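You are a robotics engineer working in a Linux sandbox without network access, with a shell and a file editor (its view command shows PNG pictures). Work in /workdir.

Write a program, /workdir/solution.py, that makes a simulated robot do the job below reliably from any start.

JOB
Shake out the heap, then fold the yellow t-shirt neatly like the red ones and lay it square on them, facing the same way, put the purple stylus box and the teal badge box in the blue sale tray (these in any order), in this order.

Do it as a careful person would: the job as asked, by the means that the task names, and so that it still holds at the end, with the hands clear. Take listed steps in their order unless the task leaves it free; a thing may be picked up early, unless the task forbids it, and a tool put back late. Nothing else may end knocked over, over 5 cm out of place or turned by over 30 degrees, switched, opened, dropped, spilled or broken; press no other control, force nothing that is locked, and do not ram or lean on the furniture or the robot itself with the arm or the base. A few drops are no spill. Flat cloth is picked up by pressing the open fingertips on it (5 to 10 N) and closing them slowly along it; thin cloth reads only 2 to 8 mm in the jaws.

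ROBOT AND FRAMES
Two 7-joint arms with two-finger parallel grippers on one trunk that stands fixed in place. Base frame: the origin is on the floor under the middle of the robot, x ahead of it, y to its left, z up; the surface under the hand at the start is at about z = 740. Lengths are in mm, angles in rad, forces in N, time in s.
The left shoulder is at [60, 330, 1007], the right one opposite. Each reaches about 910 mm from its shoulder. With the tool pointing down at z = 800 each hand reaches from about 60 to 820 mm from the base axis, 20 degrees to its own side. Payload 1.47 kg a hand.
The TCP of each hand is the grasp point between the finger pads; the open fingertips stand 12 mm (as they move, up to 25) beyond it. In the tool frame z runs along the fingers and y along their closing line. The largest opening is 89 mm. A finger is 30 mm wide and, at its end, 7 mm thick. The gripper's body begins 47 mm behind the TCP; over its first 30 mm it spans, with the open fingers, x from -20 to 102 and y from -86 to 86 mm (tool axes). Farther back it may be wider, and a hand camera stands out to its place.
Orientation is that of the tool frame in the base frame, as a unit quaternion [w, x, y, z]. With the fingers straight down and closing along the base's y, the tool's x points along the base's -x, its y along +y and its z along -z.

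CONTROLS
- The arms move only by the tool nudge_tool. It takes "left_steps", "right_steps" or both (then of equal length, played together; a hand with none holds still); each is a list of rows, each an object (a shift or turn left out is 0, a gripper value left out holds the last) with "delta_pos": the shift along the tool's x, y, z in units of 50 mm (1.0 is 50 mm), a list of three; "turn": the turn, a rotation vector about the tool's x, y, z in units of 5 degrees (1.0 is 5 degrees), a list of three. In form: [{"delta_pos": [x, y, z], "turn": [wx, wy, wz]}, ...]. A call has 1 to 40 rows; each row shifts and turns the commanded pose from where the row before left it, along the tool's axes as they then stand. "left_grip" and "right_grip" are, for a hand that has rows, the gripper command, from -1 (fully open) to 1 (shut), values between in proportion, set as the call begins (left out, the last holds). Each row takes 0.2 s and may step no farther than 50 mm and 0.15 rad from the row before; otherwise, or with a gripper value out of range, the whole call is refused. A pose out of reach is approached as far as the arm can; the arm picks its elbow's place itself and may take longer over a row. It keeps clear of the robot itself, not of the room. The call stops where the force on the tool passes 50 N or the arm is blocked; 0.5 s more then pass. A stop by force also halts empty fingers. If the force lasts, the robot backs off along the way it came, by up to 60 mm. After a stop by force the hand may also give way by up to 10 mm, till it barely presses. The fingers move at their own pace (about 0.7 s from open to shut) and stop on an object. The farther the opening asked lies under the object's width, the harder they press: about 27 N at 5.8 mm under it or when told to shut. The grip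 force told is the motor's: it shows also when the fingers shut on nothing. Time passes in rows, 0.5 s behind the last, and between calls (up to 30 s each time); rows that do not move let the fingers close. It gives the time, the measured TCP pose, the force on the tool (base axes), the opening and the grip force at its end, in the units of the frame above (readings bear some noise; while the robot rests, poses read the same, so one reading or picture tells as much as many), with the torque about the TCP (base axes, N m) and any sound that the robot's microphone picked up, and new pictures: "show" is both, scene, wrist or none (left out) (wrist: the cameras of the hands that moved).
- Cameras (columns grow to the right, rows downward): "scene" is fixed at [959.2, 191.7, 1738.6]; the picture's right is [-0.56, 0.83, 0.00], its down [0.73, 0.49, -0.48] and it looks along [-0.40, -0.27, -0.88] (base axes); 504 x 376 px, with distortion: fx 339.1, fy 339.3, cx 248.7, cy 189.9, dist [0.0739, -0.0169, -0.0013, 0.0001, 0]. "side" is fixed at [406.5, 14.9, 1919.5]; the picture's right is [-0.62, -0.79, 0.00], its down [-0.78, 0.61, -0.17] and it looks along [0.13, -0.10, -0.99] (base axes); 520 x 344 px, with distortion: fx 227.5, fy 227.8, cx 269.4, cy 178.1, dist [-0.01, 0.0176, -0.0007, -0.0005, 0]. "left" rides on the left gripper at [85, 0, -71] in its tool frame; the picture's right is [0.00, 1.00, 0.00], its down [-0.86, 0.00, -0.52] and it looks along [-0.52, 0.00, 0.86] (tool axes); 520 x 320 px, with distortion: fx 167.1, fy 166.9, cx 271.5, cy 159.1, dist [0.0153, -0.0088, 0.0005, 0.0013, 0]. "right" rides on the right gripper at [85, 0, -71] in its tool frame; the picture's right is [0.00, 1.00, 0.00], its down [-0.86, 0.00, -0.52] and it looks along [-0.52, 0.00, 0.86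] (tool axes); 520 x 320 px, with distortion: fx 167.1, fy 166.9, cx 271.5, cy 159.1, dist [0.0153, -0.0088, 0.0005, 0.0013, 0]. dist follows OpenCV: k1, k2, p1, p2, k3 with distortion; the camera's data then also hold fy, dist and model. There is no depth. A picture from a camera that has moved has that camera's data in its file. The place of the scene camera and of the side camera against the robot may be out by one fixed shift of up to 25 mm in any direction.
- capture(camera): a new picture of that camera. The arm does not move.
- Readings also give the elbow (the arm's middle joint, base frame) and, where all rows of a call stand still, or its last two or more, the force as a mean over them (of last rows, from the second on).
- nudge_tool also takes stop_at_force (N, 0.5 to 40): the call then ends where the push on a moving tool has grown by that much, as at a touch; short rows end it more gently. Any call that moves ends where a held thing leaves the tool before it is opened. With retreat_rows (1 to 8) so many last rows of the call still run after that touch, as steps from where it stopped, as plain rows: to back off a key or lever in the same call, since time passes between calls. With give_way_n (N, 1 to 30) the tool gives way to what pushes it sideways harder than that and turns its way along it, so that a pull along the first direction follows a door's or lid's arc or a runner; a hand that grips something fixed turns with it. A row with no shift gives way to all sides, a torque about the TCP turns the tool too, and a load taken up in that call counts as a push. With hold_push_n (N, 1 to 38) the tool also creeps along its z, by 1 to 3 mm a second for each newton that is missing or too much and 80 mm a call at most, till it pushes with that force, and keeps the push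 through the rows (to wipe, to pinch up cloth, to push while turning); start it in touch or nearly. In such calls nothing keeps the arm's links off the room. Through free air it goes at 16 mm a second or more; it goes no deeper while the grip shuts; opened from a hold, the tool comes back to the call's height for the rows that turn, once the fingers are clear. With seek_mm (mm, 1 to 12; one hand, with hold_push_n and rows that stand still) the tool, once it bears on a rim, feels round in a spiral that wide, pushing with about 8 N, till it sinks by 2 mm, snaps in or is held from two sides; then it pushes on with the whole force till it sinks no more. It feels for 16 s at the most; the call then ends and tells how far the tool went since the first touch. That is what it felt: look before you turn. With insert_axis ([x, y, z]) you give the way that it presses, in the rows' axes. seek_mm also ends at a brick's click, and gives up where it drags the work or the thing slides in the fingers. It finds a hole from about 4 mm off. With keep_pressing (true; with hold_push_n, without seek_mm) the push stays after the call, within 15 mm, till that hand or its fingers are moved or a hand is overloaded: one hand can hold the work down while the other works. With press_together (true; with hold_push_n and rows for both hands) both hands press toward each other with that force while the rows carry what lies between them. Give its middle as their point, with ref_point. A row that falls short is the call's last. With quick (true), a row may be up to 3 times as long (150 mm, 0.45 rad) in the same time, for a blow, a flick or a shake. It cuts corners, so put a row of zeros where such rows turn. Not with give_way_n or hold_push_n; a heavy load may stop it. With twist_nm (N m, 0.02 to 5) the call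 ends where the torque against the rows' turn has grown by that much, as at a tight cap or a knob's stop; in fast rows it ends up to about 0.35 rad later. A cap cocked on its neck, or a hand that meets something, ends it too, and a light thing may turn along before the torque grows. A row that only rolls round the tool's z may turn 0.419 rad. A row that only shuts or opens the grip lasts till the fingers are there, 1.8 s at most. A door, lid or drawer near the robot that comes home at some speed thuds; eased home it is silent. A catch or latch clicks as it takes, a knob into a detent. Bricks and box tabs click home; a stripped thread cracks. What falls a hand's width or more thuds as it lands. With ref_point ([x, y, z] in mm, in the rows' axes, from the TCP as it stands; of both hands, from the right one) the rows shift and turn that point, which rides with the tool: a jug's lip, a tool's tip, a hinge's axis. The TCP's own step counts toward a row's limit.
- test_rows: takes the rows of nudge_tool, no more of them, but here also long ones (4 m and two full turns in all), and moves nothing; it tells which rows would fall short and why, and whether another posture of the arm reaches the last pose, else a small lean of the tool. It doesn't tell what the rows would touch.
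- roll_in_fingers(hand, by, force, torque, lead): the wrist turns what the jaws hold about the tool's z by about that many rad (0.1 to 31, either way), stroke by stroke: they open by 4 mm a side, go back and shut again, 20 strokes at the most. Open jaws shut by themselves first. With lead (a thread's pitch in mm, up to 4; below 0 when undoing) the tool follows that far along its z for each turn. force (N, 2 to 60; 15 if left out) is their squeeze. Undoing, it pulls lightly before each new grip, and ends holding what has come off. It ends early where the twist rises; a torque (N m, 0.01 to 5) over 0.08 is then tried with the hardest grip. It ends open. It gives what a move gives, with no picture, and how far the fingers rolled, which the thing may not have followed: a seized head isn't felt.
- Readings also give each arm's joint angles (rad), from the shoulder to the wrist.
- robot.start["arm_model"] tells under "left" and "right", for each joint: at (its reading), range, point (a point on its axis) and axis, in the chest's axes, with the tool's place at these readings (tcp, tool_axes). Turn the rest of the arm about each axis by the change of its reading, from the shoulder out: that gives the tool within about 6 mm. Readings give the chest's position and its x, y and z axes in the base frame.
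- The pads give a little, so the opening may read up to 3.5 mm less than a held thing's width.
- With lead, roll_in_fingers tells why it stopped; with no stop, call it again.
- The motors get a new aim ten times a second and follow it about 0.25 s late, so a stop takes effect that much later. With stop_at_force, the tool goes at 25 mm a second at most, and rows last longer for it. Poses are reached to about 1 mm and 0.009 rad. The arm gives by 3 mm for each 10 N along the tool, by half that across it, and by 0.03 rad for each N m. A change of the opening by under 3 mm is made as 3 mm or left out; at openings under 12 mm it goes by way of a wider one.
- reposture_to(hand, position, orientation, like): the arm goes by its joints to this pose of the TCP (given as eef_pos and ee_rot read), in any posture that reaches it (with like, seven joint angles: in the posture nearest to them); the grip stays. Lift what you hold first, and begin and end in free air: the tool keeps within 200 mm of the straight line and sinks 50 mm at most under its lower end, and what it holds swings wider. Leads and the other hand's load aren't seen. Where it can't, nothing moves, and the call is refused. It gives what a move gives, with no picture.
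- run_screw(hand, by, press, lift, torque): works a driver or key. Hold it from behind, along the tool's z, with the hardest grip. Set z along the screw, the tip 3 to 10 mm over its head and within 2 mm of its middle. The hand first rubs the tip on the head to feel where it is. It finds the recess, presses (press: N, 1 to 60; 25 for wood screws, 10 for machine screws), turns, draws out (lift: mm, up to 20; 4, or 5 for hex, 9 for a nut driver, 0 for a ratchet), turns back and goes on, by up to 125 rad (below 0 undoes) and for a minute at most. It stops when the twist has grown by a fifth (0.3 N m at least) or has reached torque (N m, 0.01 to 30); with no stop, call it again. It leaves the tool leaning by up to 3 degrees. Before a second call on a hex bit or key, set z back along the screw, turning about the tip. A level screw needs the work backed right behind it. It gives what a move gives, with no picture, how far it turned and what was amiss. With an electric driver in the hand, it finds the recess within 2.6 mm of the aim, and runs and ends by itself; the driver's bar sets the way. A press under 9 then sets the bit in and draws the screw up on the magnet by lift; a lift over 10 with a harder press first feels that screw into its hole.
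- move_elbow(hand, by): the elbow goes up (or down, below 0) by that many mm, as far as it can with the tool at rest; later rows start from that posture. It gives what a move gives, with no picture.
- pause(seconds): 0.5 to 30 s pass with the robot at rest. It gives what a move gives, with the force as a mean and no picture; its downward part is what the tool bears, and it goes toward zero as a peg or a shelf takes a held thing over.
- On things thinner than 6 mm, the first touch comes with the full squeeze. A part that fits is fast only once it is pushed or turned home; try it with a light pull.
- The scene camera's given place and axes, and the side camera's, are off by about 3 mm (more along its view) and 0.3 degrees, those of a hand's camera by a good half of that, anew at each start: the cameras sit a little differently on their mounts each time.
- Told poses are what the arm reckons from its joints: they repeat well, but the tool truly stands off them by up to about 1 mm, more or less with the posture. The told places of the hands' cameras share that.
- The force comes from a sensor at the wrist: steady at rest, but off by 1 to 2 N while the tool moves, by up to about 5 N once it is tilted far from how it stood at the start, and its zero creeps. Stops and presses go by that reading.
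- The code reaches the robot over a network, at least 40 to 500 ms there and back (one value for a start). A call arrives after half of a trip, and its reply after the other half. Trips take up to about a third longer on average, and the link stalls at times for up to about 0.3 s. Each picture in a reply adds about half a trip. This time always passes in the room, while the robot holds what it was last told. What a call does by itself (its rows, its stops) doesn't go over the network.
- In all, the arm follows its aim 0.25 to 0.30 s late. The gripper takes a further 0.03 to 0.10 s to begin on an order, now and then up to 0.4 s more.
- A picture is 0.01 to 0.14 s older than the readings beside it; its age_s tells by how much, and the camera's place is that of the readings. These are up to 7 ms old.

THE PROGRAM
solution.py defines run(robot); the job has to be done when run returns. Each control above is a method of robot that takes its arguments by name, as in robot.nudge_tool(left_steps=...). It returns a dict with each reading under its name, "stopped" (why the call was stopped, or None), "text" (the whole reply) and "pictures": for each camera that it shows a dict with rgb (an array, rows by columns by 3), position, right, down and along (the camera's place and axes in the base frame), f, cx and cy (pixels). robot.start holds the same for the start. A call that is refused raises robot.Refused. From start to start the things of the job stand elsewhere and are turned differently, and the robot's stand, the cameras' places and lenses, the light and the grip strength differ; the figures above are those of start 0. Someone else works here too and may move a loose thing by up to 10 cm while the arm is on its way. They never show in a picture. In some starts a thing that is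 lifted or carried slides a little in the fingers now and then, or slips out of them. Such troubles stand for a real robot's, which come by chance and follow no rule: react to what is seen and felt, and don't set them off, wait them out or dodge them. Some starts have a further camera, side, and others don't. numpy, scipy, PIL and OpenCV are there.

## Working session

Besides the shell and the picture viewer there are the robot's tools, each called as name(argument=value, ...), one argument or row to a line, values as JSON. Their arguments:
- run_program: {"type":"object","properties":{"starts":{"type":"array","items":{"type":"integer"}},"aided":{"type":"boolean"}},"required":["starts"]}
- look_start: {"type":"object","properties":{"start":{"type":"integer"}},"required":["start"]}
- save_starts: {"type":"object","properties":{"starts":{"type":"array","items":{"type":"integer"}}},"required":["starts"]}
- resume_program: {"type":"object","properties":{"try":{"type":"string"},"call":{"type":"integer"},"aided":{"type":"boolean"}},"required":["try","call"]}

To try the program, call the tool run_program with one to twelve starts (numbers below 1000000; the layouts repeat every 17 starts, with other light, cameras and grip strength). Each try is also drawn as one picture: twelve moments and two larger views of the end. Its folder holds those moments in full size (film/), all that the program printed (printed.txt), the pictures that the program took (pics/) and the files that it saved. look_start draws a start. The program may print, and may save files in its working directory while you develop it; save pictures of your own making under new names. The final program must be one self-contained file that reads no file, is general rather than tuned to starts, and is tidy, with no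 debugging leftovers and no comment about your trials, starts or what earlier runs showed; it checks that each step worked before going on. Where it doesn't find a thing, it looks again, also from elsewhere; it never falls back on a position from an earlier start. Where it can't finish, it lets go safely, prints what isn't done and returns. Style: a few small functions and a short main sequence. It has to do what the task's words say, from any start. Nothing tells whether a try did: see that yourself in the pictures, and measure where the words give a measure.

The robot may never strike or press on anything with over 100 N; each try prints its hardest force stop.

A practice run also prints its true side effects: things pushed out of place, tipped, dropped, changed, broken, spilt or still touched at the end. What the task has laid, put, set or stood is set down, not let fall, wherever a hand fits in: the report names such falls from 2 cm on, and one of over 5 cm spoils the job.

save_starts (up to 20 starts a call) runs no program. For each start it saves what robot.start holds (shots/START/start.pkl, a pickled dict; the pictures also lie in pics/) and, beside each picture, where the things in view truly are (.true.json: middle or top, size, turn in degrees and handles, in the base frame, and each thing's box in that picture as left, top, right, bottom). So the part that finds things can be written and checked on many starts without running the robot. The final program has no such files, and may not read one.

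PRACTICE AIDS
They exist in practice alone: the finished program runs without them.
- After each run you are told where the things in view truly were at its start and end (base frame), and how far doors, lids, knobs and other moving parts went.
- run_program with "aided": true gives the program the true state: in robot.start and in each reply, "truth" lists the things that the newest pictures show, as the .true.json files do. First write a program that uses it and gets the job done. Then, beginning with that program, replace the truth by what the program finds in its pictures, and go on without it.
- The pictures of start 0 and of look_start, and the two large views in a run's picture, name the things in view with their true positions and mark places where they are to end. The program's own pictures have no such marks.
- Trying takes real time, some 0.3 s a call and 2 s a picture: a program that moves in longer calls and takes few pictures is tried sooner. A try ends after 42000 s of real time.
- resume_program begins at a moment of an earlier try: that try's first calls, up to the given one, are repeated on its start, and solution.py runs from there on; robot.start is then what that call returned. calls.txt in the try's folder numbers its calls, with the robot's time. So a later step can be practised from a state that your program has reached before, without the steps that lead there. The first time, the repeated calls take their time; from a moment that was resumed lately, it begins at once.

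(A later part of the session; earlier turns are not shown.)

View /tmp/ends23a.png

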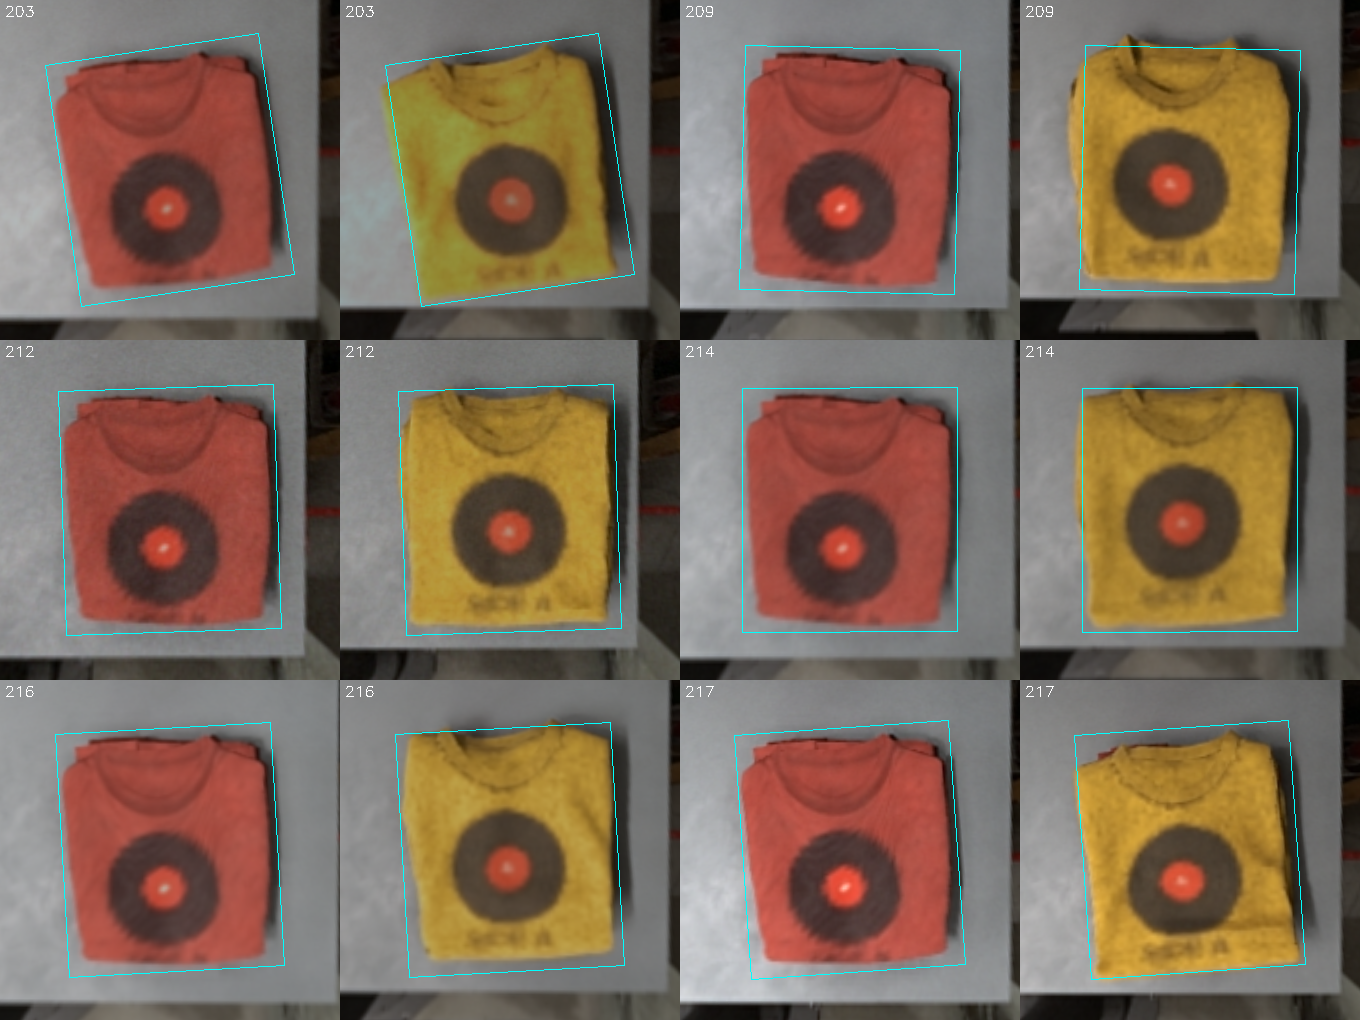

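View /tmp/ends23b.png

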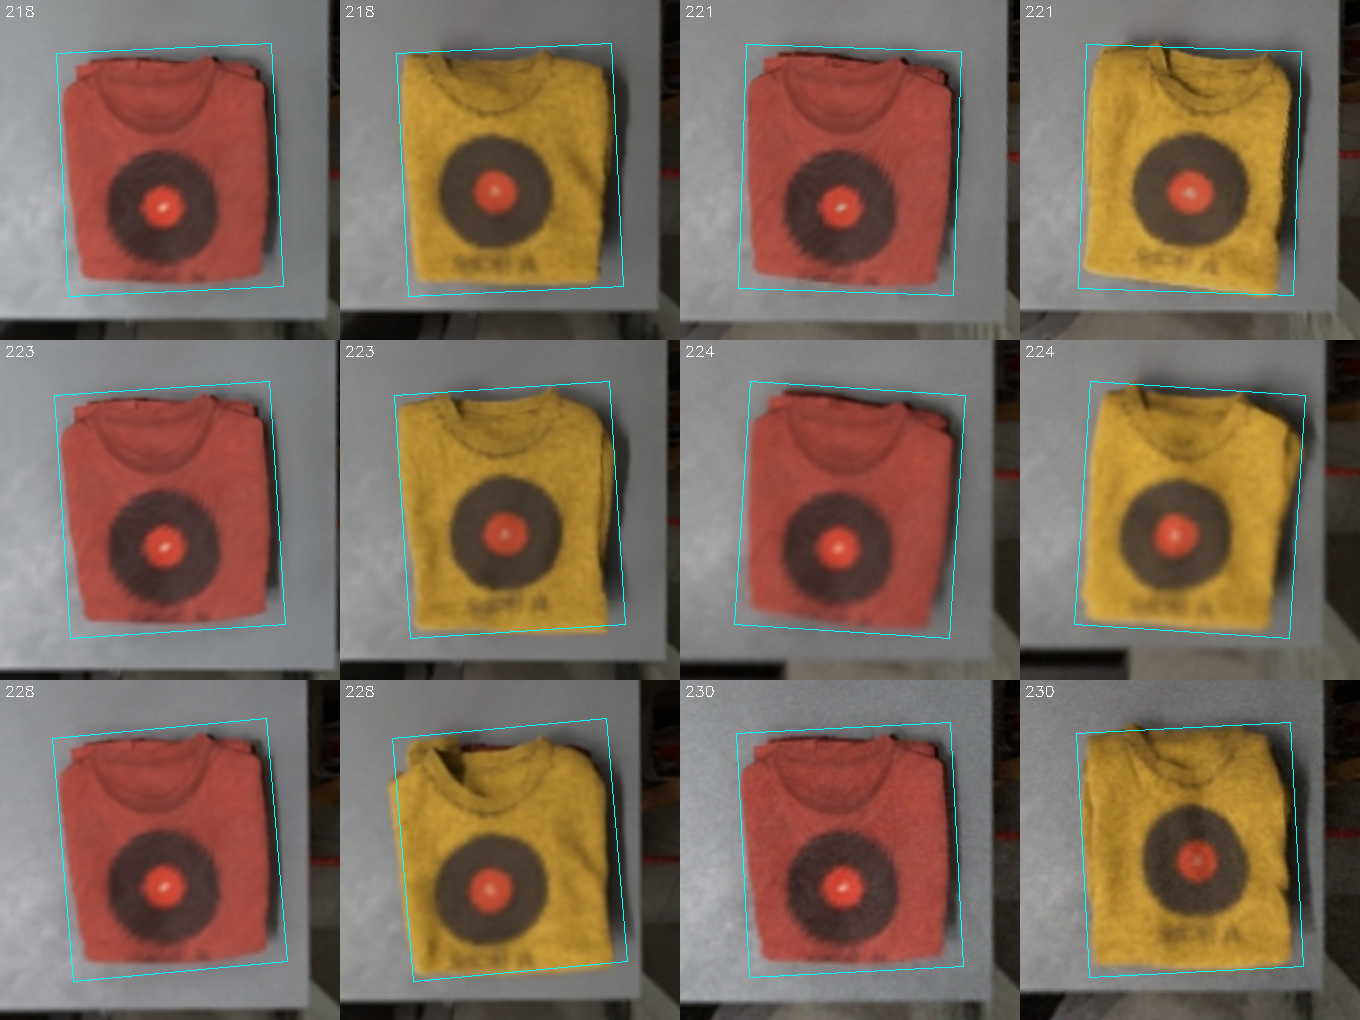

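```bash
cd /workdir; cmp solution.py dev/solution_v9.py && echo same; wc -l solution.py; ls runs | grep '^023'; ls runs/023_start209; ls runs/023_start209/film; cat dev/lanes2.py; cat dev/tr.py
```

```text
same
1078 solution.py
023_start203
023_start209
023_start212
023_start214
023_start216
023_start217
023_start218
023_start221
023_start223
023_start224
023_start228
023_start230
calls.txt
film
film.png
pics
printed.txt
solution.py
00_0s.png
01_18s.png
02_39s.png
03_58s.png
04_77s.png
05_96s.png
06_115s.png
07_143s.png
08_175s.png
09_211s.png
10_250s.png
11_290s.png
import sys; sys.path[:0]=['/workdir/dev']; from plan import *
T=[]
for d in sys.argv[1:]:
    F=sorted(os.path.basename(f) for f in glob.glob(d+'/pics/*_right.png'))
    for f in F[1:]:
        l=d+'/pics/'+f.replace('right','left')
        if os.path.exists(l):
            P=[load(q) for q in (l,d+'/pics/'+f)]; y=np.mean([p['position'][1] for p in P]); pl=Plan((P[0]['position'][0]-90,y),860,4,5.0); V=[]
            for p in P: p['covered']=hand_mask(p,89); V.append(pl.view(p))
            im=np.where((V[0][1]&((pl.y>y)|~V[1][1]))[...,None],V[0][0],V[1][0]); T.append(lab(np.ascontiguousarray(im[::-1,::-1]),d[-3:]+' '+f[:3]))
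sheet(T,10,'/workdir/view/a.png')
import sys; sys.path[:0]=['/workdir/dev']; from plan import *
d=sys.argv[1]; mid=eval(sys.argv[2])
T=[]
for f in sorted(glob.glob(d+'/pics/*_left.png')):
    p=load(f); p['covered']=hand_mask(p,89); pl=Plan(mid,520,20,2.0); im,seen=pl.view(p); im=np.ascontiguousarray(im[::-1,::-1])
    cv2.line(im,(130,0),(130,260),(0,255,255)); cv2.line(im,(0,130),(260,130),(0,255,255))
    T.append(lab(im,os.path.basename(f)[:3]))
sheet(T,6,'/workdir/view/a.png')
```

```bash
cd /workdir; sed -n 1,420p solution.py
```

```text
"""Shakes out a t-shirt, folds it, lays it on the pile of red ones and puts two boxes in the sale tray.

Lengths are in mm and angles in degrees, in the base frame. A hand's pose is (x, y, z, heading, tilt):
the place of its shut fingertips, the direction in which its camera stands out (the jaws close across
it), and how far the fingers swing toward that direction.
"""
import contextlib
import itertools

import cv2
import numpy as np
from scipy import ndimage, optimize
from scipy.spatial.transform import Rotation

HANDS = ("left", "right")
SIDE = {"left": 1, "right": -1}
SHOULDER = {hand: np.array([60.0, 330.0 * SIDE[hand], 1007.0]) for hand in HANDS}
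TABLE = 740.0
JAWS = 89.0
FINGERTIP = 25.0
WRIST_RANGE = 158.0
PILE_HEIGHT = 41.0
TRAY_RIM = 37.0
MOST_MOVES = 32
STRIP_WIDTH = 188.0
FOLDED_WIDTH, FOLDED_LENGTH = 204.0, 234.0


class Trouble(Exception):
    """A step that could not be done."""


# ---------------------------------------------------------------- plane geometry

def unit(v):
    return v / np.linalg.norm(v, axis=-1, keepdims=True)


def bearing(v):
    return np.degrees(np.arctan2(v[1], v[0]))


def toward(angle):
    return np.array([np.cos(np.radians(angle)), np.sin(np.radians(angle))])


def wrap(angle, period=360.0):
    return (angle + period / 2) % period - period / 2


def across(v):
    return np.array([-v[1], v[0]])


def distance(a, b):
    return np.linalg.norm(np.subtract(a, b), axis=-1)


# ---------------------------------------------------------------- arms

def pose(point, height, heading, tilt=0.0):
    return np.array([point[0], point[1], TABLE + height, heading, tilt])


def raised(at, rise):
    return at + [0, 0, rise, 0, 0]


def outward(hand, point):
    """The heading at which the wrist is in the middle of its range."""
    return bearing((point[..., :2] - SHOULDER[hand][:2]).T)


def overreach(hand, tips, fingers):
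    """How far the wrist would be beyond its easy reach."""
    wrist = tips - 272 * fingers - SHOULDER[hand]
    along = (wrist * fingers).sum(-1)
    aside = np.sqrt(np.maximum((wrist ** 2).sum(-1) - along ** 2, 0))
    return np.hypot(along, aside - 76) - 618


def frames(hand, poses):
    """TCP places and rotations of poses; the tool turns no farther than the wrist can, and leans outward as far as its reach needs."""
    tips, out = poses[:, :3], outward(hand, poses)
    headings = np.clip(poses[:, 3], out - WRIST_RANGE, out + WRIST_RANGE)
    upright = Rotation.from_euler("ZXY", np.c_[headings, np.full(len(poses), 180), poses[:, 4]], degrees=True)
    axis = unit(np.cross(tips - SHOULDER[hand], [0, 0, 1]))
    fingers = upright.apply([0, 0, 1])
    lean = np.zeros(len(poses))
    for _ in range(40):
        leaning = Rotation.from_rotvec(axis * lean[:, None]).apply(fingers)
        excess = np.maximum(overreach(hand, tips, leaning) - 22 * lean, 0)
        if excess.max() < 0.5:
            break
        lean = np.minimum(lean + excess / 400, 1.4)
    rotations = Rotation.from_rotvec(axis * lean[:, None]) * upright
    return tips - FINGERTIP * rotations.apply([0, 0, 1]), rotations


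class Arms:
    """Moves the hands through poses and keeps the last readings."""

    def __init__(self, robot):
        self.robot, self.reply = robot, robot.start
        self.pose, self.aim = {}, {}
        for hand in HANDS:
            self.unwind(hand)

    def unwind(self, hand):
        """Brings an arm, by its joints, to a posture with every joint near the middle of its range."""
        rest = pose([450, SHOULDER[hand][1]], 285, 0)
        self.reply = self.robot.reposture_to(hand=hand, position=raised(rest, FINGERTIP)[:3].tolist(),
                                             orientation=[0, 1, 0, 0], like=[0, -0.3, 0, 2.11, 0, 1.33, 0])
        self.pose[hand], self.aim[hand] = rest, self.measured(hand)

    def twisted(self, hand):
        joints = self.reply[hand + "_joint angles"]
        return max(abs(joints[2]), abs(joints[4])) > 1.4 or joints[5] < 0

    def measured(self, hand):
        return np.array(self.reply[hand + "_eef_pos"], float), Rotation.from_quat(np.roll(self.reply[hand + "_ee_rot"], -1))

    def tip(self, hand):
        place, rotation = self.measured(hand)
        return place + rotation.apply([0, 0, FINGERTIP])

    def width(self, hand):
        return self.reply[hand + "_width"]

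    def force(self, hand):
        return np.array(self.reply[hand + "_wrist_force"])

    def shifted(self, hand, dx=0.0, dy=0.0, dz=0.0):
        return self.pose[hand] + [dx, dy, dz, 0, 0]

    def timed(self, paths, speeds):
        """Cuts paths of equally many poses into rows of 0.2 s that are played together."""
        paths = {hand: np.atleast_2d(path) for hand, path in paths.items()}
        share = np.linspace(0, 1, 17)
        rows = {hand: [] for hand in paths}
        for k, speed in enumerate(np.broadcast_to(speeds, max(map(len, paths.values())))):
            ends = {hand: (path[k - 1] if k else self.pose[hand], path[k]) for hand, path in paths.items()}
            cost = np.full(len(share) - 1, 1e-6)
            for hand, (a, b) in ends.items():
                places, rotations = frames(hand, a + share[:, None] * (b - a))
                turns = (rotations[:-1].inv() * rotations[1:]).magnitude()
                cost = np.max([cost, distance(places[1:], places[:-1]) / (0.2 * speed), turns / min(0.36, speed / 800 + 0.08)], 0)
            spent = np.r_[0, np.cumsum(cost)]
            marks = np.interp(np.linspace(0, spent[-1], int(spent[-1] + 0.97) + 1 + (spent[-1] < 0.03))[1:], spent, share)
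            for hand, (a, b) in ends.items():
                rows[hand].extend(a + marks[:, None] * (b - a))
        return {hand: np.array(poses) for hand, poses in rows.items()}

    def steps(self, rows):
        """Poses as the robot's rows: shifts and turns in the tool's own axes."""
        call = {}
        for hand, poses in rows.items():
            places, rotations = frames(hand, poses)
            before = Rotation.concatenate([self.aim[hand][1], rotations])[:-1].inv()
            shifts = before.apply(np.diff(np.vstack([self.aim[hand][0], places]), axis=0)) / 50
            turns = (before * rotations).as_rotvec(degrees=True) / 5
            call[hand + "_steps"] = [{"delta_pos": s.round(6).tolist(), "turn": t.round(6).tolist()} for s, t in zip(shifts, turns)]
        return call

    def play(self, rows, opening, options):
        """One call of the robot. Tells whether the hands got to their last poses."""
        call = self.steps(rows)
        quick = any(np.linalg.norm(row["delta_pos"]) > 0.998 or np.linalg.norm(row["turn"]) > 1.71 for steps in call.values() for row in steps)
        if opening is not None:
            call.update({hand + "_grip": 1 - 2 * opening / JAWS for hand in rows})
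        try:
            self.reply = self.robot.nudge_tool(quick=quick, **call, **options)
        except self.robot.Refused:
            return False
        arrived = True
        for hand, poses in rows.items():
            places, rotations = frames(hand, poses[-1:])
            if not self.reply["stopped"] and distance(places[0], self.measured(hand)[0]) < 15:
                self.pose[hand], self.aim[hand] = poses[-1], (places[0], rotations[0])
            else:
                passed = np.vstack([self.pose[hand], poses])
                nearest = passed[distance(passed[:, :3], self.tip(hand)).argmin()]
                self.pose[hand], self.aim[hand] = np.r_[self.tip(hand), nearest[3:]], self.measured(hand)
                arrived = False
        return arrived

    def attempt(self, paths, speed=500, opening=None, **options):
        """Takes each hand through its poses, at one speed (mm/s) or one for each leg. Tells whether it got there."""
        rows = self.timed(paths, speed)
        return all(self.play({hand: poses[first:first + 40] for hand, poses in rows.items()}, opening, options)
                   for first in range(0, max(map(len, rows.values())), 40))

    def move(self, paths, speed=500, opening=None, **options):
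        if not self.attempt(paths, speed, opening, **options):
            raise Trouble("an arm was held up: " + (self.reply["stopped"] or "it fell short"))


def clear_hands(arms, hands=HANDS):
    """Opens and lifts the hands and takes each to its own side."""
    for hand in hands:
        up = arms.shifted(hand, dz=max(0, TABLE + 220 - arms.pose[hand][2]))
        arms.attempt({hand: [arms.pose[hand]] * 2 + [up]}, [100, 100, 300], np.clip(arms.width(hand) + 12, 60, JAWS))
    for hand in hands:
        with contextlib.suppress(arms.robot.Refused):
            arms.unwind(hand)


# ---------------------------------------------------------------- pictures

def project(picture, points):
    """The pixels at which a camera sees points; those behind it or far aside land outside the picture."""
    rays = points - np.asarray(picture["position"])
    depth = np.maximum(rays @ np.asarray(picture["along"]), 1e-3)
    x, y = rays @ np.asarray(picture["right"]) / depth, rays @ np.asarray(picture["down"]) / depth
    k1, k2, p1, p2, k3 = picture.get("dist", [0] * 5)
    r2 = np.minimum(x * x + y * y, 4)
    gain = 1 + r2 * (k1 + r2 * (k2 + r2 * k3))
    u = picture["f"] * (x * gain + 2 * p1 * x * y + p2 * (r2 + 2 * x * x)) + picture["cx"]
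    v = picture.get("fy", picture["f"]) * (y * gain + p1 * (r2 + 2 * y * y) + 2 * p2 * x * y) + picture["cy"]
    return np.where((r2 < 4)[..., None], np.stack([u, v], -1), -99).astype(np.float32)


def hand_mask(picture, opening):
    """The pixels of a hand camera that its own gripper covers."""
    mask = np.zeros(picture["rgb"].shape[:2], np.uint8)
    camera = dict(picture, position=[85, 0, -71], right=[0, 1, 0], down=[-0.856, 0, -0.517], along=[-0.517, 0, 0.856])
    inner, end = opening / 2 - 3, FINGERTIP + 3 - 13 * (opening / JAWS) ** 2.6
    for side in (-1, 1):
        for section in ([(inner, end), (inner + 14, end), (inner, -22), (inner + 27, -22)],
                        [(inner, -18), (inner + 30, -18), (10, -47), (inner + 45, -47)]):
            corners = np.array([[x, side * y, z] for x in (-18, 18) for y, z in section])
            cv2.fillConvexPoly(mask, cv2.convexHull(project(camera, corners).astype(np.int32)), 1)
    mask[int(picture["cy"] + 0.68 * picture["f"]):] = 1
    return mask


class Plan:
    """A square patch of a level plane as a picture: rows run along x and columns along y."""

    def __init__(self, middle, size, height, step=2.0):
        self.origin, self.step = np.asarray(middle, float)[:2] - size / 2, step
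        ticks = np.arange(0, size, step)
        self.x, self.y = np.meshgrid(self.origin[0] + ticks, self.origin[1] + ticks, indexing="ij")
        self.points = np.dstack([self.x, self.y, np.full_like(self.x, TABLE + height)])

    def view(self, picture):
        """The picture as seen from straight above, and which of it the camera saw."""
        pixels = project(picture, self.points)
        return (cv2.remap(picture["rgb"], pixels, None, cv2.INTER_LINEAR, borderMode=cv2.BORDER_REPLICATE),
                ndimage.binary_erosion(cv2.remap(1 - picture["covered"], pixels, None, cv2.INTER_NEAREST)))

    def cells(self, points):
        return (np.asarray(points) - self.origin) / self.step

    def sample(self, image, points):
        return ndimage.map_coordinates(image, np.moveaxis(self.cells(points), -1, 0), order=1, mode="nearest")

    def outline(self, mask):
        contours = cv2.findContours(mask.astype(np.uint8), cv2.RETR_EXTERNAL, cv2.CHAIN_APPROX_NONE)[0]
        return max(contours, key=cv2.contourArea)[:, 0, ::-1] * self.step + self.origin


def developed(picture, opening):
    """A hand camera's picture in which the grey table top has 1 in each colour, with the pixels that the gripper covers."""
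    picture = dict(picture, rgb=picture["rgb"].astype(np.float32) + 1, covered=hand_mask(picture, opening))
    plan = Plan(picture["position"], 900, 0, 5.0)
    rgb, seen = plan.view(picture)
    grey = seen & (np.abs(plan.x - 550) < 210) & (rgb.min(-1) > np.maximum(0.68 * rgb.max(-1), 60))
    return dict(picture, rgb=picture["rgb"] / (np.median(rgb[grey], 0) if grey.any() else 150))


def photograph(arms, poses):
    """Lifts the hands, takes them to poses, open, and gives the pictures of their cameras.

    Arms that are held up go one by one, and an arm that has wound itself up is unwound.
    """
    lifted = {hand: raised(arms.pose[hand], max(0, min(at[2], TABLE + 200) - arms.pose[hand][2])) for hand, at in poses.items()}
    if not arms.attempt({hand: [lifted[hand], at, at] for hand, at in poses.items()}, 600, JAWS, show="wrist"):
        for hand in sorted(poses, key=lambda hand: arms.pose[hand][0]):
            if not arms.attempt({hand: poses[hand]}, 250):
                arms.unwind(hand)
        arms.move(poses, 250, JAWS, show="wrist")
    pictures = [developed(arms.reply["pictures"][hand], arms.width(hand)) for hand in poses]
    for hand in filter(arms.twisted, poses):
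        arms.unwind(hand)
    return pictures


def look_down(arms, hand, point, height):
    """A picture of what lies around a point. Near the robot the camera looks back, as else the elbow would swing out into the room."""
    tilt = np.clip((point[0] - 323) / 10, 0, 25)
    camera = max(point[0], 323) - (height - 40) * np.tan(np.radians(tilt - 15))
    ahead, up = 85 * toward(tilt) + 96 * toward(tilt + 90)
    return photograph(arms, {hand: pose([camera - ahead, point[1]], height - up, 0, tilt)})[0]


def largest(mask, reach=1):
    """The biggest patch of a mask, taking as one what lies within reach cells."""
    labels = ndimage.label(ndimage.binary_dilation(mask, iterations=reach))[0]
    return mask & (labels == np.bincount(labels[mask], minlength=1).argmax())


class Sight:
    """The yellow shirt as it lies: its mask, print and outline, where it runs out of view, and how far each point of the table is outside it."""

    def __init__(self, pictures, middle, size, height):
        self.plan = plan = Plan(middle, size, height)
        self.views = [plan.view(picture) for picture in pictures]
        seen = np.array([seen for _, seen in self.views])
        r, g, b = np.moveaxis([rgb for rgb, _ in self.views], -1, 0)

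        def agreed(masks):
            return np.where(seen, masks, True).all(0) & seen.any(0)

        glaring = (b < 0.75 * r) & (g - b > 0.7 * (r - b)) & (g < 1.05 * r) & (g > 1)
        core = largest(ndimage.binary_opening(agreed((b < 0.44 * r) & (g > 0.62 * r) | glaring), iterations=2), 4)
        if core.sum() * plan.step ** 2 < 5000:
            raise Trouble("the yellow shirt is not in sight")
        hull = cv2.fillConvexPoly(np.zeros(core.shape, np.uint8), cv2.convexHull(np.argwhere(core)[:, ::-1]), 1) > 0
        tinted = agreed(b < 0.78 * r) & hull
        self.ink = ndimage.binary_opening(tinted & agreed((b > 0.45 * r) & (r < 1) | (g < 0.6 * r)), iterations=3)
        cloth = agreed((b < 0.52 * r) & (g > 0.56 * r) | glaring) & ndimage.binary_dilation(hull, iterations=3)
        printed = tinted & ndimage.binary_dilation(self.ink, iterations=6)
        self.mask = largest(ndimage.binary_fill_holes(ndimage.binary_closing(cloth | printed, iterations=2)), 4)
        self.outline = plan.outline(self.mask)
        self.hidden = plan.points[ndimage.binary_dilation(self.mask, iterations=2) & ~seen.any(0)][:, :2]
        self.middle = plan.points[self.mask][:, :2].mean(0)
        self.outside = plan.step * (ndimage.distance_transform_edt(~self.mask) - ndimage.distance_transform_edt(self.mask) + np.where(self.mask, 0.5, -0.5))

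    def gap(self, points):
        return self.plan.sample(self.outside, points)

    def bluntness(self, radius):
        """For each point of the outline, how much of a disc around it is cloth."""
        disc = cv2.getStructuringElement(cv2.MORPH_ELLIPSE, (2 * round(radius / self.plan.step) + 1,) * 2).astype(np.float32)
        return self.plan.sample(cv2.filter2D(self.mask.astype(np.float32), -1, disc / disc.sum()), self.outline)

    def corners(self):
        share = self.bluntness(36)
        return self.outline[(share < 0.39) & (share == ndimage.minimum_filter1d(share, 25, mode="wrap"))]

    def tip(self, scores):
        """The point of the outline with the best score in mm; a sharp one has the advantage, as it is likelier a true corner."""
        return self.outline[(scores - 130 * self.bluntness(22)).argmax()]

    def nearest(self, point):
        return self.tip(-distance(self.outline, point))

    def farthest(self, point):
        return self.tip(distance(self.outline, point))

    def inward(self, point, radius):
        """The direction from a point of the outline into the cloth."""
        near = self.mask & (distance(self.plan.points[..., :2], point) < radius)
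        return unit(self.plan.points[near][:, :2].mean(0) - point)


# ---------------------------------------------------------------- the shirt's shape

# The cut of one half of the shirt, as (across, up from the hem).
HEM, ARMPIT, CUFF_LOW, CUFF_TOP, NECK, NAPE = np.array([(174, 0), (172, 287), (226, 264), (272, 362), (52, 467), (0, 453)], float)
CUT = np.array([HEM, ARMPIT, CUFF_LOW, CUFF_TOP, NECK, NAPE] + [p * [-1, 1] for p in (NECK, CUFF_TOP, CUFF_LOW, ARMPIT, HEM)])
PRINT = np.array([0.0, 317.0])


def border(polygon, step=8.0):
    """Evenly spaced points along a polygon, and the outward direction at each."""
    points, normals = [], []
    for a, b in zip(polygon, np.roll(polygon, -1, 0)):
        count = max(1, round(distance(a, b) / step))
        points.extend(a + (np.arange(count)[:, None] + 0.5) / count * (b - a))
        normals.extend([-across(unit(b - a))] * count)
    return np.array(points), np.array(normals)


EDGE, NORMALS = border(CUT)


class Frame:
    """A place of the cut on the table: where the middle of its hem is, and the bearing from there to its collar."""

    def __init__(self, sight, origin, angle):
        self.sight, self.origin, self.angle = sight, origin, angle

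    @property
    def axes(self):
        return np.array([toward(self.angle + 90), toward(self.angle)])

    def at(self, points):
        return self.origin + np.asarray(points) @ self.axes

    def local(self, points):
        return (np.asarray(points) - self.origin) @ self.axes.T

    def extreme(self, direction, around, radius):
        """Of the outline near a point of the cut, the point that lies farthest in a direction; all in the cut's frame."""
        outline = self.local(self.sight.outline)
        gaps = distance(outline, around)
        near = outline[gaps < max(radius, gaps.min() + 5)]
        return near[(near @ direction).argmax()]

    def flank(self, side, low, high):
        """How far from the middle line the outline runs on one side, between two levels of the cut."""
        u, v = (self.local(self.sight.outline) * [side, 1]).T
        between = (u > 0) & (v > low) & (v < high)
        if not between.any():
            raise Trouble("the shirt is no longer where it was laid")
        return np.median(u[between])

    def matches(self, points, normals):
        """For points of an edge, how well the outline follows it there, from 0 to 1."""
        inner, on, outer = (self.sight.gap(self.at(points + offset * normals)) for offset in (-6, 0, 6))
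        return np.exp(-(on / 11) ** 2) * np.clip((outer - inner) / 12, 0, 1) ** 2

    def ink(self):
        return self.local(self.sight.plan.points[self.sight.ink][:, :2])

    def shows_print(self):
        return (distance(self.ink(), PRINT) < 85).sum() > 400
```

View /workdir/runs/023_start209/film.png

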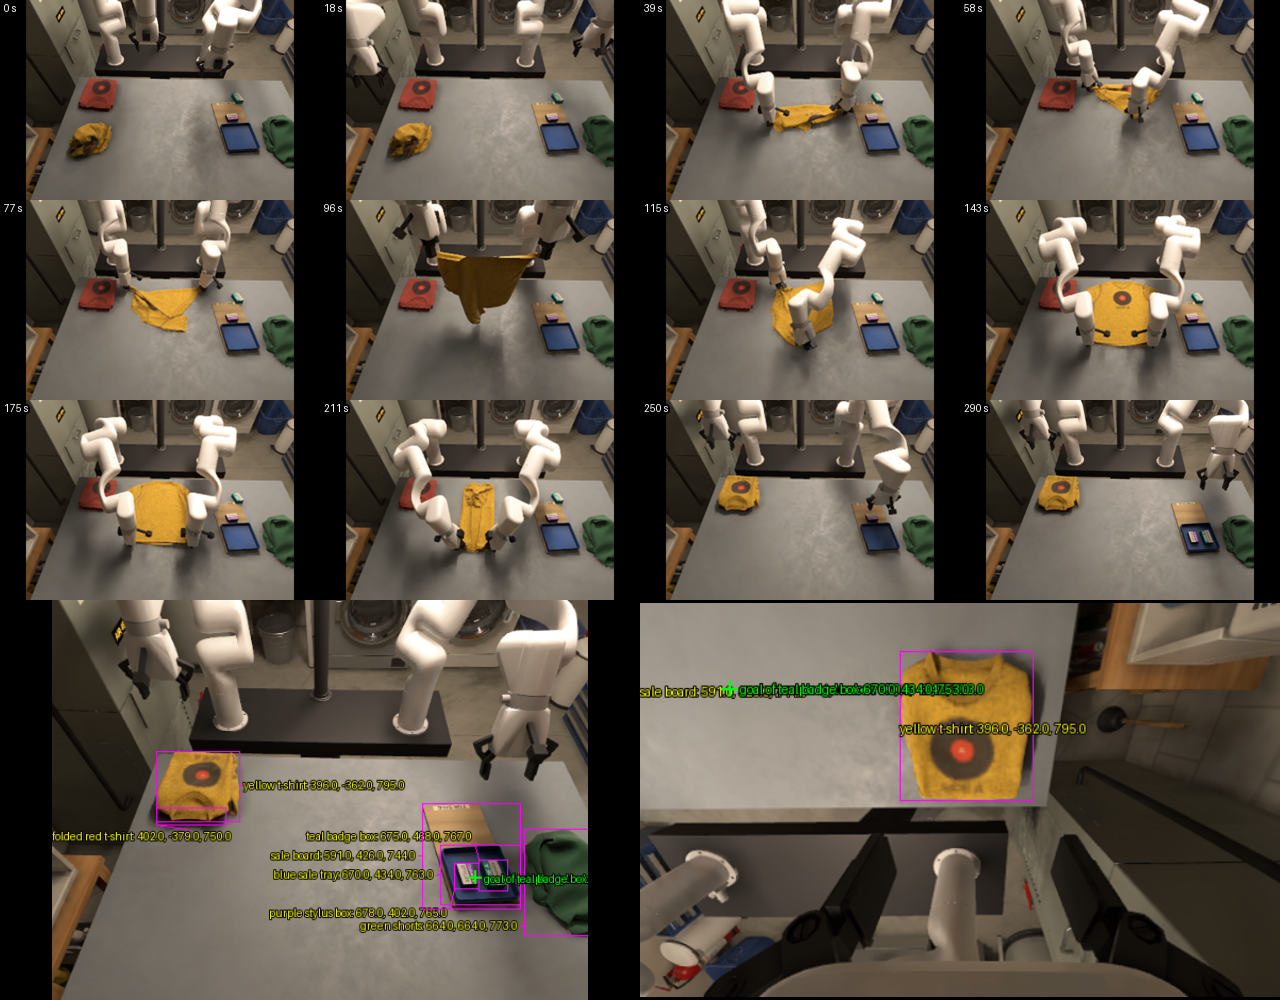

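```bash
cd /workdir; sed -n 420,760p solution.py
```

```text
    def face_up(self):
        """Whether the print shows in its place, and not merely on a part that is folded over."""
        return self.shows_print() and self.sight.gap(self.at([PRINT + [0, 60]]))[0] < 0

    def cuff(self, side):
        """The outermost point of a sleeve, as (out from the middle line, up from the hem)."""
        return self.extreme([side, 0], [230 * side, 330], 110) * [side, 1]

    def hem_corner(self, side):
        return self.extreme([side, -1], HEM * side, 35)

    def hem_length(self):
        """It is short where a corner is tucked under or front and back have rolled against each other."""
        return distance(self.hem_corner(-1), self.hem_corner(1))


def find_hem(sight):
    """The frame of the straightest edge that has the hem's length, a square corner at each end and the body behind it, if there is one."""
    best, found = 0.55, None
    for a, b in itertools.permutations(sight.corners(), 2):
        half = distance(a, b) / 2
        if -32 < half - HEM[0] < 10:
            frame, edge = Frame(sight, (a + b) / 2, bearing(b - a) + 90), np.linspace([-0.85 * half, 0], [0.85 * half, 0], 30)
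            beside, within = (np.array([[(side * u, v) for v in range(20, 140, 15)] for side in (-1, 1)]) for u in (half + 28, half - 55))
            bulge = np.clip(-np.median(sight.gap(frame.at(edge))), -6, 16)
            score = (frame.matches(edge - [0, bulge], np.array([0, -1])).mean() * (sight.gap(frame.at(within)) < 0).mean(1).min()
                     * (sight.gap(frame.at(beside)) > 0).mean())
            u, v = frame.ink().T
            if score > best and ((v < 180) | (np.abs(u) > 130) & (v < 260)).sum() < 300:
                best, found = score, frame
    return found


def fit_shirt(guess, part=slice(None)):
    """Shifts a frame till the cut, or a part of its edge, follows the outline best."""
    def placed(change):
        return Frame(guess.sight, guess.origin + change[:2], guess.angle + change[2])

    best = optimize.minimize(lambda change: -placed(change).matches(EDGE[part], NORMALS[part]).mean(), np.zeros(3), method="Nelder-Mead",
                             options=dict(initial_simplex=np.vstack([np.zeros(3), np.diag([8, 8, 2])]), xatol=0.2, fatol=0.001))
    return placed(best.x)


def lies_flat(shirt, leniency):
    """Whether the outline follows the cut along both sides of the body and round the collar, and hem and sleeves are out."""
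    matches = shirt.matches(EDGE, NORMALS)
    u, v = EDGE.T
    parts = (u > 160) & (v < 250), (u < -160) & (v < 250), (np.abs(u) < 110) & (v > 400)
    return (all(matches[part].mean() > 0.45 - 0.15 * leniency for part in parts) and shirt.hem_length() > 320 - 15 * leniency
            and min(shirt.cuff(-1)[0], shirt.cuff(1)[0]) > 202 - 30 * leniency)


# ---------------------------------------------------------------- pile, tray and boxes

def red(r, g, b):
    return (g < 0.52 * r) & (b < 0.5 * r) & (b > 0.62 * g)


def blue(r, g, b):
    return (r < 0.72 * b) & (g < 0.82 * b) & (r < g)


def purple(r, g, b):
    return (g < 0.84 * b) & (g < 0.9 * r) & (r < 1.1 * b) & (b > 0.3)


def teal(r, g, b):
    return (r < 0.85 * g) & (np.abs(b - g) < 0.35 * (g - r)) & (g > 0.35)


BOXES = {"purple stylus box": (purple, 60, 40, 24), "teal badge box": (teal, 70, 40, 28)}


class Block:
    """The rectangle along which most of an outline runs; its axis is the side that points most nearly ahead."""

    def __init__(self, outline):
        self.middle, _, angle = cv2.minAreaRect(outline.astype(np.float32))
        self.angle = wrap(angle, 90)
        for _ in range(3):
            points = self.local(outline)
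            reach = np.abs(points).max(0)
            edges, slopes = [], []
            for k, sign in ((0, -1), (0, 1), (1, -1), (1, 1)):
                side = points[(sign * points[:, k] > 0) & (np.abs(points[:, 1 - k]) < 0.7 * reach[1 - k])]
                if len(side) < 4:
                    raise Trouble("what should be square has lost its shape")
                halves = [np.median(half, 0) for half in np.array_split(side[side[:, 1 - k].argsort()], 2)]
                edges.append(np.median(side[:, k]))
                slopes.append((2 * k - 1) * (halves[1] - halves[0])[k] / (halves[1] - halves[0])[1 - k])
            self.middle = self.at(np.mean(edges[:2]), np.mean(edges[2:]))
            self.angle += np.clip(np.degrees(np.mean(slopes[2:])), -4, 4)
        self.length, self.width = edges[1] - edges[0], edges[3] - edges[2]

    def at(self, ahead, left):
        return self.middle + ahead * toward(self.angle) + left * toward(self.angle + 90)

    def local(self, points):
        return (np.asarray(points) - self.middle) @ np.array([toward(self.angle), toward(self.angle + 90)]).T

    def beyond(self, points):
        """How far points lie outside it."""
        return (np.abs(self.local(points)) - [self.length / 2, self.width / 2]).max(-1)


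def find_block(arms, hand, colour, height, sizes, guesses, name):
    """Looks down on one point after another for a block of a colour; one that is partly hidden gets a second look from over it."""
    for point in [*guesses, *half_of_table(hand)]:
        for _ in range(2):
            picture = look_down(arms, hand, point, 440)
            plan = Plan(picture["position"], 1000, height)
            rgb, seen = plan.view(picture)
            mask = largest(ndimage.binary_opening(colour(*np.moveaxis(rgb, -1, 0)) & seen, iterations=2))
            if mask.sum() * plan.step ** 2 < sizes[0] ** 2 / 3:
                break
            block = Block(plan.outline(mask))
            if seen[ndimage.binary_dilation(mask, iterations=2)].all() and sizes[0] < min(block.length, block.width) <= max(block.length, block.width) < sizes[1]:
                return block
            point = block.middle
    raise Trouble(f"the {name} is not in sight")


def find_box(picture, name):
    """The middle of a box's lid and the bearing of its long side. The lid has a band of colour beside a white label."""
    colour, length, width, height = BOXES[name]
    plan = Plan(picture["position"], 1000, height + 7)
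    rgb, seen = plan.view(picture)
    patch = largest(ndimage.binary_opening(colour(*np.moveaxis(rgb, -1, 0)) & seen), 4)
    if patch.sum() * plan.step ** 2 < 120:
        return None
    plan = Plan(plan.points[patch].mean(0), 170, height + 7, 1.0)
    rgb, seen = plan.view(picture)
    tinted = colour(*np.moveaxis(rgb, -1, 0)).astype(np.float32)
    bright = np.log(np.maximum(rgb[..., 2], 0.3))
    stencil = Plan([0, 0], 101, 0, 1.0)
    best = (0.0,)
    for angle in range(0, 360, 3):
        along, aside = (stencil.points[..., :2] @ toward(angle + turn) for turn in (0, 90))
        out = np.maximum(np.abs(along) - length / 2, np.abs(aside) - width / 2)
        band, label, rim, ring = (np.float32(part / part.sum()) for part in (
            (out < 0) & (aside > 0.08 * width), (out < 0) & (aside < 0.08 * width), (out < 0) & (out > -5), (out > 0) & (out < 6)))
        scores = cv2.matchTemplate(tinted, band - label, cv2.TM_CCORR) + cv2.matchTemplate(bright, (rim + label) / 2 - ring, cv2.TM_CCORR)
        best = max(best, (scores.max(), *np.unravel_index(scores.argmax(), scores.shape), angle))
    if best[0] < 0.4:
        return None
    middle = plan.origin + np.array(best[1:3]) + 50.5
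    return (middle, best[3]) if seen[distance(plan.points[..., :2], middle) < length / 2].all() else None


def half_of_table(hand):
    return [(x, y * SIDE[hand]) for x, y in ((440, 420), (680, 330), (340, 300), (400, 570), (720, 500), (560, 0))]


def find_pile(arms, guesses=()):
    return find_block(arms, "right", red, PILE_HEIGHT, (170, 290), guesses, "pile of red shirts")


def find_tray(arms):
    return find_block(arms, "left", blue, TRAY_RIM, (120, 200), [(650, 400)], "blue tray")


# ---------------------------------------------------------------- handling cloth

def heading_for(hand, point, heading, turn=0.0):
    """The heading, or its opposite, that leaves the wrist most room for a turn to come."""
    best = outward(hand, point) - turn / 2
    return best + wrap(heading - best, 180)


def tilted(point, height, heading, tilt):
    """The pose whose fingertips, tilted about the jaws' line, meet a point with their lower corners."""
    return pose(point + 8 * np.clip(tilt / 15, -1, 1) * toward(heading), height + 13 * abs(np.sin(np.radians(tilt))), heading, tilt)


def pinch_pose(hand, point, heading, height=0.0):
    """Both fingertips level on the cloth; a far point is reached by tilting, and by swinging the jaws as little as need be."""
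    out = outward(hand, point)
    off = wrap(heading - out, 180)
    swings = [heading - off + np.clip(off, -limit, limit) for limit in range(90, -1, -5)]
    choices = [(swung, tilt * np.sign(np.cos(np.radians(swung - out)))) for swung in swings for tilt in range(0, 27, 2)]
    for swung, tilt in choices + [(out, tilt) for tilt in range(28, 45, 2)]:
        at = tilted(point, height, swung, tilt)
        if overreach(hand, at[:3], np.r_[toward(swung) * np.sin(np.radians(tilt)), -np.cos(np.radians(tilt))]) < 0:
            return at
    raise Trouble("the cloth lies out of reach")


def tip_grip(hand, sight, point, turn=0.0):
    """The pose whose jaws straddle a tip of the outline."""
    inward = sight.inward(point, 24)
    return pinch_pose(hand, point + 14 * inward, heading_for(hand, point, bearing(inward), turn), 0.5)


def pinch(arms, grips, opening=44, above=120):
    """Presses the parted fingertips on the cloth and shuts them."""
    arms.move({hand: [raised(at, above), raised(at, 50), raised(at, 8), at] for hand, at in grips.items()}, [550, 400, 220, 60], opening)
    arms.move({hand: [at, raised(at, 12)] for hand, at in grips.items()}, 100, 0)
    check_cloth(arms, grips)


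def check_cloth(arms, hands):
    if any(arms.width(hand) < 0.8 for hand in hands):
        raise Trouble("the cloth is not in the fingers")


def carry(arms, stations, speed):
    """Takes the hands through stations, each a pose for every hand, and checks that they still hold the cloth."""
    arms.move({hand: [station[hand] for station in stations] for hand in stations[0]}, speed)
    check_cloth(arms, stations[0])


def release(arms, hands, ahead=0):
    """Opens the fingers and lifts them, drawing them out ahead so that no edge stays hooked on them."""
    arms.move({hand: [arms.pose[hand]] * 2 + [arms.shifted(hand, ahead, dz=12), arms.shifted(hand, ahead, dz=90)] for hand in hands}, [100, 100, 150, 350], 44)


def sweep_off(arms, sweeps):
    """Lets go of the cloth while each hand moves on by its sweep, so that what was pinched lies down flat."""
    arms.move({hand: [arms.shifted(hand, *18 * unit(sweep)), arms.shifted(hand, *sweep, 4), arms.shifted(hand, *1.15 * sweep, 90)] for hand, sweep in sweeps.items()},
              [45, 100, 350], 36)


def fold_over(arms, grips, direction, ways, opening=44):
    """Carries pinched cloth over in an arc and lays it down. Each hand's way is (length, height at its end, sweep, change of heading and tilt)."""
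    pinch(arms, grips, opening, 60)
    carry(arms, [{hand: grips[hand] + [*share * length * direction, rise + 0.36 * max(length, 130) * abs(np.sin(np.pi * share)) ** 0.8, *share * turn]
                  for hand, (length, rise, _, turn) in ways.items()} for share in np.linspace(0.2, 1, 5)], 220)
    sweep_off(arms, {hand: sweep * direction for hand, (_, _, sweep, _) in ways.items()})


class Line:
    """Two hands that hold the cloth at two points; the line runs from the right one to the left one."""

    def __init__(self, grips):
        self.grips = grips
        left, right = grips["left"][:2], grips["right"][:2]
        self.middle, self.span, self.angle = (left + right) / 2, distance(left, right), 90 + wrap(bearing(left - right) - 90)

    def at(self, x, y, height, angle=90.0):
        return {hand: pose([x, y] + SIDE[hand] * self.span / 2 * toward(angle), height, grip[3] + angle - self.angle) for hand, grip in self.grips.items()}

    def rising(self, x, y, height, angle=90.0):
        """Stations from where it was taken up to a place in the air."""
        start, end = np.r_[self.middle, 130, self.angle], np.array([x, y, height, angle])
        return [self.at(*(start + share * (end - start))) for share in np.linspace(0, 1, 4)]

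    def shaking(self, start, end, y, height):
        return [self.at(x, y, height - 130 * (k % 2)) for k, x in enumerate(np.linspace(start, end, 5))]


# ---------------------------------------------------------------- shaking out

class Room:
    """The free lane of the table between the pile and the tray: its near end, its middle and the line to fold on.

    On a table that stands far off, the lane begins right at the edge, so that its far end stays within reach.
    """

    def __init__(self, pile, tray):
        self.pile, self.tray = pile, tray
        clear_of_edge = pile.middle[0] - pile.length / 2 - 32
        self.near = np.clip(282, clear_of_edge - 32, clear_of_edge)
        self.lane = (pile.middle[1] + tray.middle[1]) / 2 + 10
        self.line = np.clip(0, pile.middle[1] + 395, tray.middle[1] - 295)

    def aside(self, hand):
        """A pose that leaves the lane to the other hand."""
        return pose([400, np.clip(self.lane + 470 * SIDE[hand], -480, 520)], 330, 0)

    def clear(self, points):
        """Whether the fingers can come down at points without meeting the pile, the tray or the board that lies before it."""
        board = self.tray.beyond(points + self.tray.length * toward(self.tray.angle))
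        return np.min([self.pile.beyond(points), self.tray.beyond(points), board], 0) > 30


def lane_pictures(arms, room):
    return photograph(arms, {hand: pose([room.near + 210, room.line + 130 * SIDE[hand]], 385, 0, 18) for hand in HANDS})


def look_at_lane(arms, room, height=4):
    return Sight(lane_pictures(arms, room), [room.near + 300, room.lane], 1000, height)


def find_shirt(arms, room):
    """A sight of the whole shirt. To the pictures of the lane it adds one after another from over the parts that they leave in doubt."""
    pictures = lane_pictures(arms, room)
    places = [[room.near + x, room.lane + y] for x, y in ((490, -400), (500, -560), (560, -150), (560, 150), (250, -400), (250, 250), (100, 0))]
    for place in places:
        with contextlib.suppress(Trouble):
            sight = Sight(pictures, [room.near + 350, room.lane - 100], 1400, 4)
            if len(sight.hidden) < 30 and min(distance(picture["position"][:2], sight.middle) for picture in pictures) < 260:
                return sight
            place = (sight.middle + sight.hidden.mean(0)) / 2 if len(sight.hidden) else sight.middle
        arms.move({"left": room.aside("left")})
        pictures.append(look_down(arms, "right", [place[0], max(place[1], -520)], 480))
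    raise Trouble("the yellow shirt is not in sight")


def loose_end(room, sight):
    """The right hand's grip on the free tip that lies nearest to the lane, or on the shirt's middle if that lies on the pile."""
    if room.pile.beyond(sight.middle) < 0:
        return pinch_pose("right", room.pile.middle, 0, PILE_HEIGHT + 8)
    return tip_grip("right", sight, sight.tip(500 * room.clear(sight.outline) - distance(sight.outline, [room.near, room.lane])))


def trail(arms, room, sight):
    """The right hand lifts the shirt by one point, shakes it and trails it across the table. Gives the point's new place."""
    start, end = np.array([[room.near + 370, room.lane - 360], [room.near + 240, room.lane + 220]])
    grip = loose_end(room, sight)
    arms.move({"left": room.aside("left")})
    pinch(arms, {"right": grip}, 30, 170)
    heading = np.clip(grip[3], -45, 110)
    top = pose(start + [0, 40], 640, heading)
    low = raised(top, -140)
    poses = [raised(grip, 200), low, top, low, top, low, top, pose(start, 560, heading), pose(start + 0.85 * (end - start), 70, heading), pose(end, 14, heading)]
    carry(arms, [{"right": at} for at in poses], [400, 600] + [720] * 5 + [200, 420, 220])
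    release(arms, ["right"])
    return end, False


def spread(arms, room, sight, points):
    """Lifts the shirt by two tips, pulls it taut, shakes it and lays it toward the robot. Gives the first tip's new place."""
    tips = dict(zip(HANDS, points if points[0][1] > points[1][1] else points[::-1]))
    turn = wrap(90 - bearing(tips["left"] - tips["right"]))
    grips = {hand: tip_grip(hand, sight, tip, turn) for hand, tip in tips.items()}
    pinch(arms, grips, 40)
    line, x, y = Line(grips), room.near + 350, room.lane
    carry(arms, line.rising(x, y, 500), 550)
    line.span = 620
    arms.attempt(line.at(x, y, 500), 25, stop_at_force=2.5)
    taut = distance(arms.tip("left"), arms.tip("right"))
    line.span = taut - 22
    far = min(x + 180, 780)
    stations = line.shaking(x, far, y, 560) + [line.at(far, y, 480)]
    line.span = min(taut - 32, 490)
    carry(arms, stations + [line.at(x + 85, y, 310), line.at(x - 195, y, 50), line.at(x - 270, y, 8)], [700] * 5 + [130, 300, 330, 220])
    release(arms, HANDS)
    return arms.pose["left" if tips["left"] is points[0] else "right"][:2], True
```

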